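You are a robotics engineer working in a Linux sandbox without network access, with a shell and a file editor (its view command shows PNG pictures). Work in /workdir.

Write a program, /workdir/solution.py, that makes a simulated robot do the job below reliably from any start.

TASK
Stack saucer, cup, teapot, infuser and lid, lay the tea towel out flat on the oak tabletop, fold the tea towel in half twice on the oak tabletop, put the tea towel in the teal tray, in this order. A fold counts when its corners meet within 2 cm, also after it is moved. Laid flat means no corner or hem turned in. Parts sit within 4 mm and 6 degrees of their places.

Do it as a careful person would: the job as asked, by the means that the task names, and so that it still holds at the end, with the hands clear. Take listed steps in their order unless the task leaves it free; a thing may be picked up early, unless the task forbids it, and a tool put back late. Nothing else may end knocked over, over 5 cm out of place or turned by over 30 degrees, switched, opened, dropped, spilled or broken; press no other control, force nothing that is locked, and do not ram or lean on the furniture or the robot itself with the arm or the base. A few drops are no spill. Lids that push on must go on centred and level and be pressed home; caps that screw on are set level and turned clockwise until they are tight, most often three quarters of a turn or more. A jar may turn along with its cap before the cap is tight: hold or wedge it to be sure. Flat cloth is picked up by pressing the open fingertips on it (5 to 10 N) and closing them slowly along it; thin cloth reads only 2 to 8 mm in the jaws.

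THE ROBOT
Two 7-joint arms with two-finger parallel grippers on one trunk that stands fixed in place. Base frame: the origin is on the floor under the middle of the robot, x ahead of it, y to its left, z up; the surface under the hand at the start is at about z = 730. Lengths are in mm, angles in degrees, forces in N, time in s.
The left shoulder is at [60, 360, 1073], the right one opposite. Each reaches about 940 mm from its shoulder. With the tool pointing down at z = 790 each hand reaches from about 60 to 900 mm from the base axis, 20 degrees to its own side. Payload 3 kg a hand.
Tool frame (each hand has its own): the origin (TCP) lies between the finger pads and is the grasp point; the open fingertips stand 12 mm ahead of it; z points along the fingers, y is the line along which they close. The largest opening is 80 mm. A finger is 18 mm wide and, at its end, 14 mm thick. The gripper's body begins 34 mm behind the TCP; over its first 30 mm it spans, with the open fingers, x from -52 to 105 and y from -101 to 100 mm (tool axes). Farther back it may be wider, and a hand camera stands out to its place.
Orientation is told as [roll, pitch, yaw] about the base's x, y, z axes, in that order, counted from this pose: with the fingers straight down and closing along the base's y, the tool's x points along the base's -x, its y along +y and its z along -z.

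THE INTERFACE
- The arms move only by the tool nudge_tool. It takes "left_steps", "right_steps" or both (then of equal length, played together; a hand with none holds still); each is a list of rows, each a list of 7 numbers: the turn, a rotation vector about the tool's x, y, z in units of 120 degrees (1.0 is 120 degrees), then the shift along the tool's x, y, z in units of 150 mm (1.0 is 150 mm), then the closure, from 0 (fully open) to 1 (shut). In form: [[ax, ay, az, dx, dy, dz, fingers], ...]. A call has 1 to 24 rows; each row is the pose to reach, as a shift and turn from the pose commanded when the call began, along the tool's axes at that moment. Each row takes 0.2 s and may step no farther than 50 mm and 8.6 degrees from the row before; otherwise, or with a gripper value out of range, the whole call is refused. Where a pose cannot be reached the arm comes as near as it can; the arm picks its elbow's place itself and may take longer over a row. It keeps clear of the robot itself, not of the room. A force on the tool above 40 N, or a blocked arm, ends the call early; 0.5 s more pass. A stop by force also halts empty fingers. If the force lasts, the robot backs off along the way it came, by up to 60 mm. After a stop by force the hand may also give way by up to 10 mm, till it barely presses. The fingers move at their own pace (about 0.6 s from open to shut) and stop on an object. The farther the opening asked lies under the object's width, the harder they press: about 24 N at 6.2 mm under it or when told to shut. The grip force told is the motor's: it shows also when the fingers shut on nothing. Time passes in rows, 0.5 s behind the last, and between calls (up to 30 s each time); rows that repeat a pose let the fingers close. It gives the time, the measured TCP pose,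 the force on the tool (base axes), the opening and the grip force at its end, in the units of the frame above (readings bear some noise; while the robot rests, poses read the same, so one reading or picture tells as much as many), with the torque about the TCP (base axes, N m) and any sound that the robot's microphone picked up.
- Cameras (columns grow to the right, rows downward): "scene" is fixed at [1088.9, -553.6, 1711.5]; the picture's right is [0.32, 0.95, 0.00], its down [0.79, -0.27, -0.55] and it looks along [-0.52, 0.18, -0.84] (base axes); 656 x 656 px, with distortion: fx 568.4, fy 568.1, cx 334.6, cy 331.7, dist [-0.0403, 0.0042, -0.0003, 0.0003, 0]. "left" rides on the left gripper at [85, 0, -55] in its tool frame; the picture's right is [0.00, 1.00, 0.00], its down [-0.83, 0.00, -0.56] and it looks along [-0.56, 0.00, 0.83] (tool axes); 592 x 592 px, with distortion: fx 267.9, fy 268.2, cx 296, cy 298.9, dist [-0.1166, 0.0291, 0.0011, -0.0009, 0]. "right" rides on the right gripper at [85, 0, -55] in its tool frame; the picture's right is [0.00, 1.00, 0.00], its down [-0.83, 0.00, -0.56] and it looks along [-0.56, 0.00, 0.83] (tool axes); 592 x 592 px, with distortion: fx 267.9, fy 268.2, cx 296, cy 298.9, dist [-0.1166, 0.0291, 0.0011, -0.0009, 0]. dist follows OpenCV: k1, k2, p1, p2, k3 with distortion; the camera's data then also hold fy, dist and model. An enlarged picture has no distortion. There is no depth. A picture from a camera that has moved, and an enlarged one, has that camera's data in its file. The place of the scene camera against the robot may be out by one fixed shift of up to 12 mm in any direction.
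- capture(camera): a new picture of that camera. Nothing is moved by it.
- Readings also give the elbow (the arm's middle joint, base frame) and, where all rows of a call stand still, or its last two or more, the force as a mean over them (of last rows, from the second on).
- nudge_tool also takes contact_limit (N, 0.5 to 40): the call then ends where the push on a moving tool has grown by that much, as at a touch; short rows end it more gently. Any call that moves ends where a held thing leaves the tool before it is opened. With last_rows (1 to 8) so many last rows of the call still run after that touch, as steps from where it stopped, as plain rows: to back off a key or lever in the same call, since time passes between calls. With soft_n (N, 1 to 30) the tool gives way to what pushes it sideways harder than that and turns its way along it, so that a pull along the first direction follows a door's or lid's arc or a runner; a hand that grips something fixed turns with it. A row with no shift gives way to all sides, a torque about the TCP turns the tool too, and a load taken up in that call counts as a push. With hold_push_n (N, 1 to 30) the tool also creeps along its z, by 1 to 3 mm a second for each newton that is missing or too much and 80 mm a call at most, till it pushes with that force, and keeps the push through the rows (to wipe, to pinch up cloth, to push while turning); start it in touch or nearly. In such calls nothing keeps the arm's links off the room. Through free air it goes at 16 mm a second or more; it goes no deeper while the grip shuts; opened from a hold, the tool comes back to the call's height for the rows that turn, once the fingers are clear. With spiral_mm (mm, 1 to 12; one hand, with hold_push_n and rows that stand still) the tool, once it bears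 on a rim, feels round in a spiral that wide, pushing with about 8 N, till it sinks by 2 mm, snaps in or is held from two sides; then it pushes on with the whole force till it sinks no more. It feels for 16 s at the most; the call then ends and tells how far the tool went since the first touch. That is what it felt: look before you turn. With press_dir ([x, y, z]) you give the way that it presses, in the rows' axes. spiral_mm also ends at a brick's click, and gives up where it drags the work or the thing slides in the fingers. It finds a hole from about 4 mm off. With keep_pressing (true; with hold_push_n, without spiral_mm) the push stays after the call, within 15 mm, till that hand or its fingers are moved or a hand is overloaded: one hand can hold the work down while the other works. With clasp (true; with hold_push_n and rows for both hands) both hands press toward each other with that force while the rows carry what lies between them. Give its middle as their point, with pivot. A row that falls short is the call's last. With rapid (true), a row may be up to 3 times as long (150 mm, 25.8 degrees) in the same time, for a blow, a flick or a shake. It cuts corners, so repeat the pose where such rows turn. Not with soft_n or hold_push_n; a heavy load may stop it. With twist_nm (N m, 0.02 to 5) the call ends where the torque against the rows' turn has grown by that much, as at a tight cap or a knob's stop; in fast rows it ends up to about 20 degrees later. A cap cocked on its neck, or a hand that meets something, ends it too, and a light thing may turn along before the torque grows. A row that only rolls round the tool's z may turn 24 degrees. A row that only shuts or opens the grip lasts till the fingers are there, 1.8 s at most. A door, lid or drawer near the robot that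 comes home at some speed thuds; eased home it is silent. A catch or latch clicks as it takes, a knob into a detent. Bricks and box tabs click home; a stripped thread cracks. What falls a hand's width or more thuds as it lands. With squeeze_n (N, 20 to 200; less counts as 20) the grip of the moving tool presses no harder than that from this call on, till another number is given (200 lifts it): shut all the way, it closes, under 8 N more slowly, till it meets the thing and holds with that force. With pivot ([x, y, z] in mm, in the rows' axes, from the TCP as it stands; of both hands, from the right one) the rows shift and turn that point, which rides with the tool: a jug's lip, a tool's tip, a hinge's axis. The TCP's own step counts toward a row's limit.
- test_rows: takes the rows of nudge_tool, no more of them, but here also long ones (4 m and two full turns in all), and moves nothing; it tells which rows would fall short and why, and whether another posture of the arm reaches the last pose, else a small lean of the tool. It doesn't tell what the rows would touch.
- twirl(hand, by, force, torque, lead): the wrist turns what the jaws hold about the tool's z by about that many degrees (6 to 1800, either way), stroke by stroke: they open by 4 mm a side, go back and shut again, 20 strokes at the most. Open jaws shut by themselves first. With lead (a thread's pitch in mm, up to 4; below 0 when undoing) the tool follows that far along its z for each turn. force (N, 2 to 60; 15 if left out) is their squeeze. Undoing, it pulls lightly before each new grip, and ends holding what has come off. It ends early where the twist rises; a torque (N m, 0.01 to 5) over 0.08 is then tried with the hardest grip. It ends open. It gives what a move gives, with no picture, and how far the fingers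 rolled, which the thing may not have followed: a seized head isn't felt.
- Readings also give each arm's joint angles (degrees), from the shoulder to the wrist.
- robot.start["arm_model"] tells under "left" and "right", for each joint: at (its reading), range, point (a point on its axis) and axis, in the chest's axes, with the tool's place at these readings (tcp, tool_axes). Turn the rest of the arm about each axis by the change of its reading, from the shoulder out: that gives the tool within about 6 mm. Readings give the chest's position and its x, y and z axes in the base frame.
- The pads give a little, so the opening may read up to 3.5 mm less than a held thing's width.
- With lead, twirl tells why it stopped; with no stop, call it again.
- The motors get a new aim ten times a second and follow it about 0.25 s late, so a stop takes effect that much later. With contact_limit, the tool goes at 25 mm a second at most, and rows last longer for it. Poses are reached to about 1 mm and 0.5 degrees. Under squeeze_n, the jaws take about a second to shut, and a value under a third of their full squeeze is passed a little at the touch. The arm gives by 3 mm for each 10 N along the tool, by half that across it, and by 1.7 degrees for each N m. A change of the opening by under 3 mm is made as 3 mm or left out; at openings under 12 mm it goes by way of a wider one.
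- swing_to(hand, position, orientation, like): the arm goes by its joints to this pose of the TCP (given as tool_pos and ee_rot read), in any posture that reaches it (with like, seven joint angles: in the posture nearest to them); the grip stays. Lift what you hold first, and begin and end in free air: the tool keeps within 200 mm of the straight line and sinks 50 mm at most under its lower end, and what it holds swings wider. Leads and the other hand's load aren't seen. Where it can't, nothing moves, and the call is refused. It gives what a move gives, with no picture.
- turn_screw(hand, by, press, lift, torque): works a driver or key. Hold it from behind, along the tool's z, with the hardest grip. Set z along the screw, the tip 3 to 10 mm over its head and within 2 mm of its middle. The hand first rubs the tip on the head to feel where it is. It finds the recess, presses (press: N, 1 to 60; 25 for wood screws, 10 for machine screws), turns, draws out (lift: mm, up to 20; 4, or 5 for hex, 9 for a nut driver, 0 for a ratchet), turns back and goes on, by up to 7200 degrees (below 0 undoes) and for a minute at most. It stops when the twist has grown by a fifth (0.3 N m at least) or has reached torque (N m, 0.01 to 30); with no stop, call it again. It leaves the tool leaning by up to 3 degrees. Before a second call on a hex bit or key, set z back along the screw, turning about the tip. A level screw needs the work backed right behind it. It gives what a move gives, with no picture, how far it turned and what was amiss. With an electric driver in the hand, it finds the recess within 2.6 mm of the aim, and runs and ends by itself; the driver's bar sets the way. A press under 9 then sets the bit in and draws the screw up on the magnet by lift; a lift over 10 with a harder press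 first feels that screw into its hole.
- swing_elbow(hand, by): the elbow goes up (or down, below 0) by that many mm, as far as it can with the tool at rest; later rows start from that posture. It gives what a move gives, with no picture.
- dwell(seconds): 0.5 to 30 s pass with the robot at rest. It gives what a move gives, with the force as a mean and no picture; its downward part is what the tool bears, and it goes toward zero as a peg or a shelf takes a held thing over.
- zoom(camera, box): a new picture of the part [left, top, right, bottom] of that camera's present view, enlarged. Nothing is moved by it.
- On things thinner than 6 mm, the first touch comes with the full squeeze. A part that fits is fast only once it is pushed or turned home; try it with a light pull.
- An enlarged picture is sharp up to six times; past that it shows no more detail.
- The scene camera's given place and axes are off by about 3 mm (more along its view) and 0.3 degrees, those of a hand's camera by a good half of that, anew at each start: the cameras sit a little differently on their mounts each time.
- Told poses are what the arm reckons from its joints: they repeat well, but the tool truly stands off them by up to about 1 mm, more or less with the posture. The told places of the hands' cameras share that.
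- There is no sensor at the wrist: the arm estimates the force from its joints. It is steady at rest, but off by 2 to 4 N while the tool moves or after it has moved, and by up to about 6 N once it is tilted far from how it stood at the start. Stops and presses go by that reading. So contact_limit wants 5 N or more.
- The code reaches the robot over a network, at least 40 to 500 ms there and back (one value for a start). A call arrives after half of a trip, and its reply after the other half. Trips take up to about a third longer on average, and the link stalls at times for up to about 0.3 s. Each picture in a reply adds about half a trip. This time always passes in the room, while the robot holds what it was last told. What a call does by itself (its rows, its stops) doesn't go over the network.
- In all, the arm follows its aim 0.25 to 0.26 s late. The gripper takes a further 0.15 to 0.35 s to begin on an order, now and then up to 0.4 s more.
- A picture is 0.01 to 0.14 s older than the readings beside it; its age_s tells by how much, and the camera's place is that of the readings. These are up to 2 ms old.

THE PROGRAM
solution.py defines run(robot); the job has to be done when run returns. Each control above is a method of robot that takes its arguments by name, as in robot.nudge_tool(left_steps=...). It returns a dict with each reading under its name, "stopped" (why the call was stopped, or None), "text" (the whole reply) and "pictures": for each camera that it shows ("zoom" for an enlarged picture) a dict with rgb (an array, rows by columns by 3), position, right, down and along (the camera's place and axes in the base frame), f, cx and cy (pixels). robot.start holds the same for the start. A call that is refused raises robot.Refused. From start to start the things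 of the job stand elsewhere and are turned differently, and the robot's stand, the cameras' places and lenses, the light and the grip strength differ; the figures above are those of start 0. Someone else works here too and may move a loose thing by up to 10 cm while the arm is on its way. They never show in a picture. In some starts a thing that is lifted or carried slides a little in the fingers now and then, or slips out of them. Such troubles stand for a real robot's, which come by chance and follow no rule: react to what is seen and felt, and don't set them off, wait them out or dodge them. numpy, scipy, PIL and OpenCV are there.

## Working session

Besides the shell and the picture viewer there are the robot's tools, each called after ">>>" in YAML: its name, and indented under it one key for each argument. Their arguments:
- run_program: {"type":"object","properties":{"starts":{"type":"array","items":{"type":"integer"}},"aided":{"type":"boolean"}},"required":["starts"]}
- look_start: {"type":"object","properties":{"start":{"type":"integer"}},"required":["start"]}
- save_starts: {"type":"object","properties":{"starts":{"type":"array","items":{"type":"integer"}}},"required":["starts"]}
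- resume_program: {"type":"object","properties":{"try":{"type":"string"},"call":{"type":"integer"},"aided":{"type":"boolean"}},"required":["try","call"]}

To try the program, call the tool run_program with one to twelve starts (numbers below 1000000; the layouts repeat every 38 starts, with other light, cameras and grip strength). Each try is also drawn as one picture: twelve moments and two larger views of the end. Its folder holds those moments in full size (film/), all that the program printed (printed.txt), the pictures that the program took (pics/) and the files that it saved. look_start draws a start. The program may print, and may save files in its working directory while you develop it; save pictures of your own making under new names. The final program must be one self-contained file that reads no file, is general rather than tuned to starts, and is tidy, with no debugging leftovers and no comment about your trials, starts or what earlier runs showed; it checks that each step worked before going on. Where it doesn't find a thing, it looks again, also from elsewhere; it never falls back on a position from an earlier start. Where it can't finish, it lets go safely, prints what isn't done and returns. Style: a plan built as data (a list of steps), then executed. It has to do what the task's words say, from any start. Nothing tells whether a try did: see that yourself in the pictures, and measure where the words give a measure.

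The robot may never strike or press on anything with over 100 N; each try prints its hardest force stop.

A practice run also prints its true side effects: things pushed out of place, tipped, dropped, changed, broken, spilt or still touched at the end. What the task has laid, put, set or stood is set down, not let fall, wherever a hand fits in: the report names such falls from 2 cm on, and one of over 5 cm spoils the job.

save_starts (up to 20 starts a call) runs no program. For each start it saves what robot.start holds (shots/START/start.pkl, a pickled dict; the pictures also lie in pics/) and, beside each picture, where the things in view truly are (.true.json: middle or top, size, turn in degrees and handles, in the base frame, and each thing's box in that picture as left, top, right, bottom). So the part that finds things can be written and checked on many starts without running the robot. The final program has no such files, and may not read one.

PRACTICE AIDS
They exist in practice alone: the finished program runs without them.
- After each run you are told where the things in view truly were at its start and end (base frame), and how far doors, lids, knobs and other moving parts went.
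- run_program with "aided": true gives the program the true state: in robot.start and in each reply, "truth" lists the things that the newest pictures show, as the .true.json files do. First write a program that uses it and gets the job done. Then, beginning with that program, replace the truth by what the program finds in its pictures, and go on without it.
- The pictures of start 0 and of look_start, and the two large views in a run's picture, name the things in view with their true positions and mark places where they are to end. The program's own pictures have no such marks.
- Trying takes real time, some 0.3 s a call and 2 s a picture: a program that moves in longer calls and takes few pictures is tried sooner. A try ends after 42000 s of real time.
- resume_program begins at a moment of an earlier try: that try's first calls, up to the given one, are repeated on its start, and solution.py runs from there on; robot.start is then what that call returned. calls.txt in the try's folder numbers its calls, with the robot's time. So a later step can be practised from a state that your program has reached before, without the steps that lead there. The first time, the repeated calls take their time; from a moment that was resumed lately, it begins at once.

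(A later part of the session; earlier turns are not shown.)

View /workdir/view/a.png

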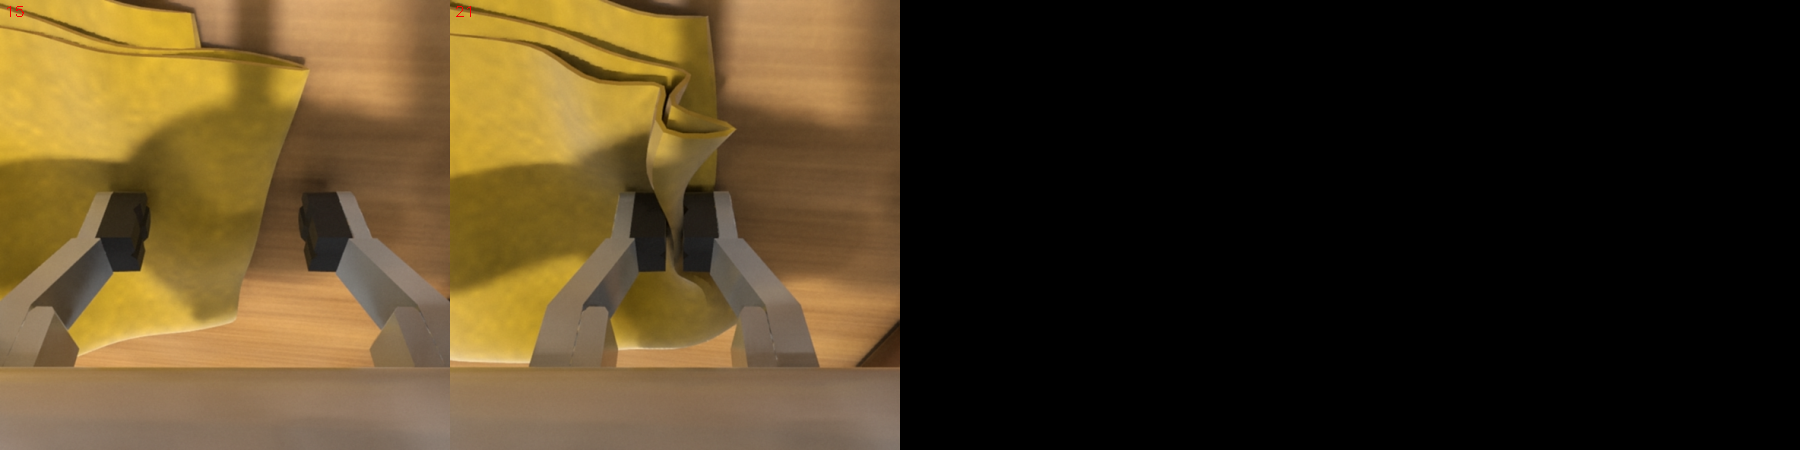

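```bash
cd /workdir; cat dev/fold.py
```

```text
# ---------------------------------------------------------------- folding

INSET = 21.0
RIDGE = 64.0
SCOOP_IN = 10.5
INTO_TRAY = ((135.0, 122.0), (85.0, 125.0), (18.0, 100.0), (-43.0, 55.0), (-39.0, 28.0))
PACKET = TOWEL / 2
HEADINGS = np.arange(-180.0, 180.0, 15.0)


def fold_path(low, brush):
    """The crease's way down, as distances from its end and heights. The hems first brush the table, then trail."""
    return ((low + brush + 30.0, low + 30.0), (low + brush + 10.0, low + 7.0), (low + 10.0, low - 12.0),
            (0.45 * low, 0.6 * low), (0.0, 27.0), (-45.0, 35.0))


def pinch_single(job, poses):
    """Pinches both ends of a line on one layer of cloth."""
    if not pinch(job, poses, PLEAT):
        raise Failed("the towel's middle line was not gripped")


def pinch_double(job, poses):
    """Pinches a line on two layers: first its creased end, which is lifted so that both rise in a ridge to the open end.

    A pleat there that has not taken both layers is smoothed out and made again with a harder push.
    """
    rig, grip = job.rig, DOUBLE_PLEAT
    second, first = sorted(HANDS, key=lambda hand: poses[hand][0] @ bearing(job.crease))
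    if not pinch(job, {first: poses[first]}, PLEAT):
        raise Failed("the towel's crease was not gripped")
    (p, axes), line = rig.aim[first], at_height(poses[second][0] - poses[first][0], 0.0)
    top = p + UP * RIDGE + unit(line) * (norm(line) - np.sqrt(norm(line) ** 2 - RIDGE ** 2) - 2.0)
    leant = poses_of({first: (top, yaw_of(axes)), second: stage_of(poses)[second]})[first][1]
    axes = max(axes, leant, key=lambda x: arm_gap(posed_balls(first, top, x), posed_balls(second, *poses[second])))
    rig.move(first, (top, axes), step=20.0, persist=2); miss(job, 'ridge')
    open_end = {second: poses[second]}
    touch_down(job, open_end, grip.gap)
    for push in grip.push + np.array([0.0, 4.0]):
        if gather(job, open_end, replace(grip, push=push)):
            return
        miss(job, 'thin')
        release(job, [second], grip.narrow)
        press(job, open_end, grip.narrow, push, OPEN); miss(job, 'smoothed')
    raise Failed("the towel's middle line was not gripped")


@dataclass
class Fold:
    """How a fold is made: the pinching and how far in from each end, the way down, and the size that it gives.

    The half that comes to lie below takes the longer way round the bend at the table. Tools that are tilted toward
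    the trailing cloth add a bend the other way, which evens that out.
    """
    pinching: object
    insets: tuple
    path: tuple
    size: np.ndarray
    tilt: float


FIRST_FOLD = Fold(pinch_single, (INSET, INSET), fold_path(190.0, 55.0), TOWEL / (2, 1) + 4.0, 45.0)
SECOND_FOLD = Fold(pinch_double, (INSET + 7.0, INSET - 4.0), fold_path(116.0, 85.0), PACKET[::-1] + 4.0, 55.0)


def off_free_table(job, points, margin):
    """A cost for cloth that lies at these points, near a tray or the table's edge."""
    room = np.minimum(clear_of_trays(job, points), -job.table.outside(TABLE_HALF, points))
    return lacking(room, margin, 3.0) + lacking(job.tray.outside(TRAY_HALF, points), 2.0 * margin, 5.0)


def piece_cost(job, middles, angles, size):
    """The same for whole rectangles of this size, with their first side along the headings."""
    return np.max([off_free_table(job, middles + bearing(angles) * u * size[0] + bearing(angles + 90.0) * v * size[1], 16.0)
                   for u, v in product((-0.5, 0.0, 0.5), repeat=2)], 0)


def creasing_cost(job, middles, angles, length):
    """How badly the hands, back to back, could pinch the ends of lines of this length."""
    costs = []
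    for line in (angles, angles + 180.0):
        half, places = bearing(line) * (length / 2 - INSET), at_height(middles, TABLE_Z + 22.0)
        stage = {"left": (places - half, line), "right": (places + half, line + 180.0)}
        costs.append(stage_cost(job, stage, 300.0) + sum(chatter_cost(hand, p - half * side / 3) for side, (hand, (p, _)) in zip((1, -1), stage.items())))
    return np.minimum(*costs)


def move_towel(job, frame, goal):
    """Slides the towel by its middle from one frame to another, by at most a quarter turn at a time, and looks at it there."""
    turned = wrap(goal.angle - frame.angle)
    if abs(turned) > 100.0:
        halfway = Frame(goal.centre, frame.angle + turned / 2)
        move_towel(job, frame, halfway)
        return move_towel(job, job.outline.box(halfway.angle)[0], goal)
    slide(job, [(0.0, frame.centre, frame.angle + yaw) for yaw in (0.0, 90.0)], goal.centre - frame.centre, turned)
    job.towel, job.crease = goal.centre, goal.angle
    job.outline = see_towel(job, closely=True); miss(job, 'slid')


def check_fold(job, wanted):
    """Checks that the towel's outline is the rectangle that a fold of this size gives."""
    frame, size = job.outline.box(job.crease)
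    corners, deepest = job.outline.dents(frame, size)
    note('fold', job.table.local(job.towel), job.table.local(frame.centre), frame.angle - job.table.angle, size, corners, deepest, job.outline.area / wanted.prod(), np.ptp(job.outline.edges_across(frame, 30.0 - size[0] / 2, 15.0)), 'towel'); miss(job, 'fold'); study(job)
    if np.any(np.abs(size - wanted) > (10.0, 15.0)) or max(corners.max(), deepest) > 12.5:
        raise Failed("the towel's edges do not meet")


def line_options(job, ends):
    """Costs and poses for pinching both ends of a line, at best square to it and with the hands back to back."""
    angle, options = heading(ends[1] - ends[0]), []
    ways = [[(0.3 * skew ** 2, end, angle + skew) for skew in (0.0, -9.0, 9.0, -18.0, 18.0)] for end in ends]
    for order in (ways, ways[::-1]):
        for cost, poses in press_pairs(job, dict(zip(HANDS, order)), PLEAT.gap):
            facing = sum(np.dot(axes[:, 0], np.mean(ends, 0) - p) > 0.0 for p, axes in poses.values())
            options.append((cost + 15.0 * facing, poses))
    return options


def bring_within_reach(job, reluctance):
    """Slides the towel to where both hands can pinch its middle line, if that is so much easier than where it lies."""
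    frame, size = job.outline.box(job.crease)
    middles, angles = job.table.grid(220.0, 140.0, 20.0)[:, :, None], frame.angle + np.arange(-90.0, 91.0, 15.0)
    moving = reluctance + piece_cost(job, middles, angles, size) + norm(middles - frame.centre) / 10.0 + np.abs(angles - frame.angle) / 5.0
    order = np.argsort(moving + creasing_cost(job, middles, angles, size[0]), axis=None)[RANKS[:11]]
    places = [(0.0, frame)] + [(moving[i, j, k], Frame(middles[i, j, 0], angles[k])) for i, j, k in zip(*np.unravel_index(order, moving.shape))]
    options = []
    for cost, there in places:
        if not options or cost < options[0][0] + 60.0:
            pinches = line_options(job, there.at(np.array([-1.0, 1.0]) * (size[0] / 2 - INSET), 0.0))
            options += [(cost + min(more for more, _ in pinches), there, pinches)] if pinches else []
    for cost, there, pinches in sorted(options, key=lambda option: option[0]):
        with suppress(Stuck):
            reachable(job, sorted(pinches, key=lambda option: option[0])[:3], PLEAT.gap)
            break
    else:
        raise Failed("no place was found to fold the towel")
    note('within', cost, job.table.local(there.centre), there.angle - job.table.angle, there is frame)
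    if there is not frame:
        move_towel(job, frame, there)


def plan_fold(job, way, outlook, tilt):
    """Chooses how the hands, as they stand, lay the fold down; outlook gives the costs of what follows."""
    aim, path = job.rig.aim, way.path
    line = aim["right"][0] - aim["left"][0]
    span = norm(line)
    grid = np.meshgrid(np.arange(-260.0, 201.0, 20.0), np.arange(-160.0, 141.0, 20.0), HEADINGS, (1.0, -1.0))
    u, v, angle, side = (x.ravel() for x in grid)
    grips = [yaw_of(aim[hand][1]) - heading(line) for hand in HANDS]
    lays = Lays(*job.table.at(u, v).T[:2], job.table.angle + angle, side, *grips)
    turned = np.abs(wrap(lays.angle - heading(line)))
    costs = turned / 6.0 + norm(lays.at(0.0, path[0][0]) - at_height(aim["left"][0] + line / 2, TABLE_Z)) / 25.0
    costs += piece_cost(job, lays.at(0.0, (path[1][0] - 10.0) / 2), lays.angle, (span + 2 * INSET, path[1][0] + 10.0))
    best = np.flatnonzero((costs < 100.0) & (turned < 125.0))
    lays = lays[best]
    stages = lays.stages(span, path)
    costs = costs[best] + sum(stage_cost(job, stages[i], upright, tilt * lays.side)
                              for i, upright in ((0, 50.0), (2, 400.0), (3, 100.0), (4, 150.0), (5, 10.0))) / 2
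    for hand in HANDS:
        roll = wrist_roll(hand, *stages[0][hand]) - wrist_roll(hand, aim[hand][0], yaw_of(aim[hand][1]))
        costs += IMPOSSIBLE * (np.abs(roll) > 170.0)
    costs += outlook(lays.at(0.0, way.size[0] / 2 - 20.0), lays.onward())
    lift = raised(job, HANDS, path[0][1] + 5.0)
    return lays[choose(job, "lay the fold down", costs,
                       lambda index: legs_through(job, [lift] + lays[index].stages(span, path), tilt * lays[index].side))]


def lay_fold(job, poses, lay, tilt, way):
    """Lifts the line that was pinched at these poses, till both halves hang together, and lays them down."""
    lift = {hand: (at_height(p, TABLE_Z + way.path[0][1] + 5.0), yaw) for hand, (p, yaw) in stage_of(poses).items()}
    *stages, tipping = lay.stages(norm(lift["left"][0] - lift["right"][0]), way.path)
    convey(job, [lift], 28.0); peek(job, way)
    convey(job, [lift] + stages, 28.0, tilt * lay.side); miss(job, 'down', lay.onward())
    release(job, HANDS, 24.0, [tipping])


def fold(job, way, outlook):
    """Folds the towel on the middle line that runs along job.crease, and checks the outline that this gives."""
    frame, size = job.outline.box(job.crease)
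    places = (size[0] / 2 - np.array(way.insets)) * (-1.0, 1.0)
    ends = [frame.at(u, job.outline.edges_across(frame, u * 0.8).mean()) for u in places]
    note('ends', [job.table.local(e) for e in ends], 'towel')
    poses = reachable(job, line_options(job, ends), PLEAT.gap)
    job.go(above(poses, PLEAT.gap))
    for tilt in (way.tilt, 32.0, 12.0):
        with suppress(Stuck):
            lay = plan_fold(job, way, outlook, tilt)
            break
    else:
        raise Stuck("no way was found to lay the fold down")
    note('tilt', tilt)
    way.pinching(job, poses)
    miss(job, 'pinched', heading(poses["right"][0] - poses["left"][0]) - 90.0 * lay.side)
    job.crease = float(lay.onward())
    lay_fold(job, poses, lay, tilt, way)
    job.towel = lay.at(0.0, way.size[0] / 2 - 20.0)
    job.outline = see_towel(job, closely=True)
    check_fold(job, way.size)


def fold_across(job):
    """Folds the flat towel so that its short edges meet, at best with its far end on top, since that may curl up."""
    def outlook(middles, creases):
        return np.minimum(creasing_cost(job, middles, creases, PACKET[0]), 80.0) + 10.0 * bearing(creases) @ job.table.u + 10.0

    job.crease = job.table.angle + 90.0
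    bring_within_reach(job, 160.0)
    fold(job, FIRST_FOLD, outlook)


def tray_frame(job):
    """The teal tray's frame, with v pointing to the free part of the table."""
    return Frame(job.tray.centre, job.table.angle + wrap(job.tray.angle - job.table.angle, 180.0))


def tray_hand(job):
    return min(HANDS, key=lambda hand: norm(job.tray.centre - SHOULDER[hand]))


def boarding_cost(job, middles, creases):
    """How badly packets lie for being taken by the crease and drawn into the tray."""
    tray, grips = tray_frame(job), middles + bearing(creases) * (PACKET[1] / 2 - SCOOP_IN)
    along, back, _ = np.moveaxis(tray.local(grips), -1, 0)
    cost = np.minimum(np.abs(wrap(creases - tray.angle + 90.0)) / 2.0, 25.0) + np.hypot(along, back - 170.0) / 15.0
    return cost + lacking(back, 162.0, 3.0) + np.minimum(chatter_cost(tray_hand(job), grips), 90.0) / 3


def fold_again(job):
    """Folds the towel at right angles to its first crease."""
    bring_within_reach(job, 60.0)
    fold(job, SECOND_FOLD, partial(boarding_cost, job))


def board_tray(job, tray):
    """Takes the packet by its last crease and draws it over the rim into the tray. Tells whether it was gripped."""
    hand, (frame, size) = tray_hand(job), job.outline.box(job.crease)
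    places = tray.at(np.arange(-100.0, 101.0, 20.0), 235.0)
    costs = boarding_cost(job, places, tray.angle - 90.0)
    note('boarding', boarding_cost(job, frame.centre, frame.angle), costs.min(), tray.local(frame.centre), wrap(frame.angle - tray.angle + 90.0))
    if boarding_cost(job, frame.centre, frame.angle) > costs.min() + 16.0:
        move_towel(job, frame, Frame(places[np.argmin(costs)], tray.angle - 90.0))
        frame, size = job.outline.box(job.crease)
    grip = frame.at(size[0] / 2 - SCOOP_IN, 0.0)
    along, back, _ = tray.local(grip)
    path = [tray.at(along, max(back - 60.0, 160.0), 120.0)] + [tray.at(0.0, v, h) for v, h in INTO_TRAY]

    def stages_of(poses):
        p, yaw = stage_of(poses)[hand]
        return [{hand: (p + UP * 25.0, yaw)}] + [{hand: (q, yaw + tray.angle - 90.0 - frame.angle)} for q in path]

    options = press_poses(job, hand, [(0.0, grip, frame.angle + 90.0)], SCOOP.gap)
    poses = reachable(job, [(cost + sum(stage_cost(job, x) for x in stages_of(poses)[1:5]), poses) for cost, poses in options], SCOOP.gap)
    gripped = pinch(job, poses, SCOOP)
    miss(job, 'scoop')
    if gripped:
        convey(job, stages_of(poses), step=20.0); miss(job, 'in')
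        job.towel = tray.centre
    release(job, [hand], 26.0)
    return gripped


def put_away(job):
    """Puts the packet in the tray and checks that it lies there as it was folded.

    A crease that gives no grip on all four layers has a loose outer loop, so the corners of that packet do not meet.
    """
    see_tray(job)
    tray = tray_frame(job)
    for _ in range(2):
        if board_tray(job, tray):
            break
        job.outline = see_towel(job, closely=True)
        check_fold(job, SECOND_FOLD.size)
    else:
        raise Failed("the packet was not gripped")
    job.outline = see_towel(job, closely=True)
    frame, size = job.outline.box(tray.angle - 90.0)
    note('tray', tray.local(job.outline.rim).min(0)[:2], tray.local(job.outline.rim).max(0)[:2], size, *job.outline.dents(frame, size), 'towel'); miss(job, 'tray'); study(job)
    if tray.outside(TRAY_HALF, job.outline.rim).max() > 3.0:
        raise Failed("the towel does not lie inside the tray")
    job.crease = tray.angle - 90.0
    check_fold(job, SECOND_FOLD.size)
```

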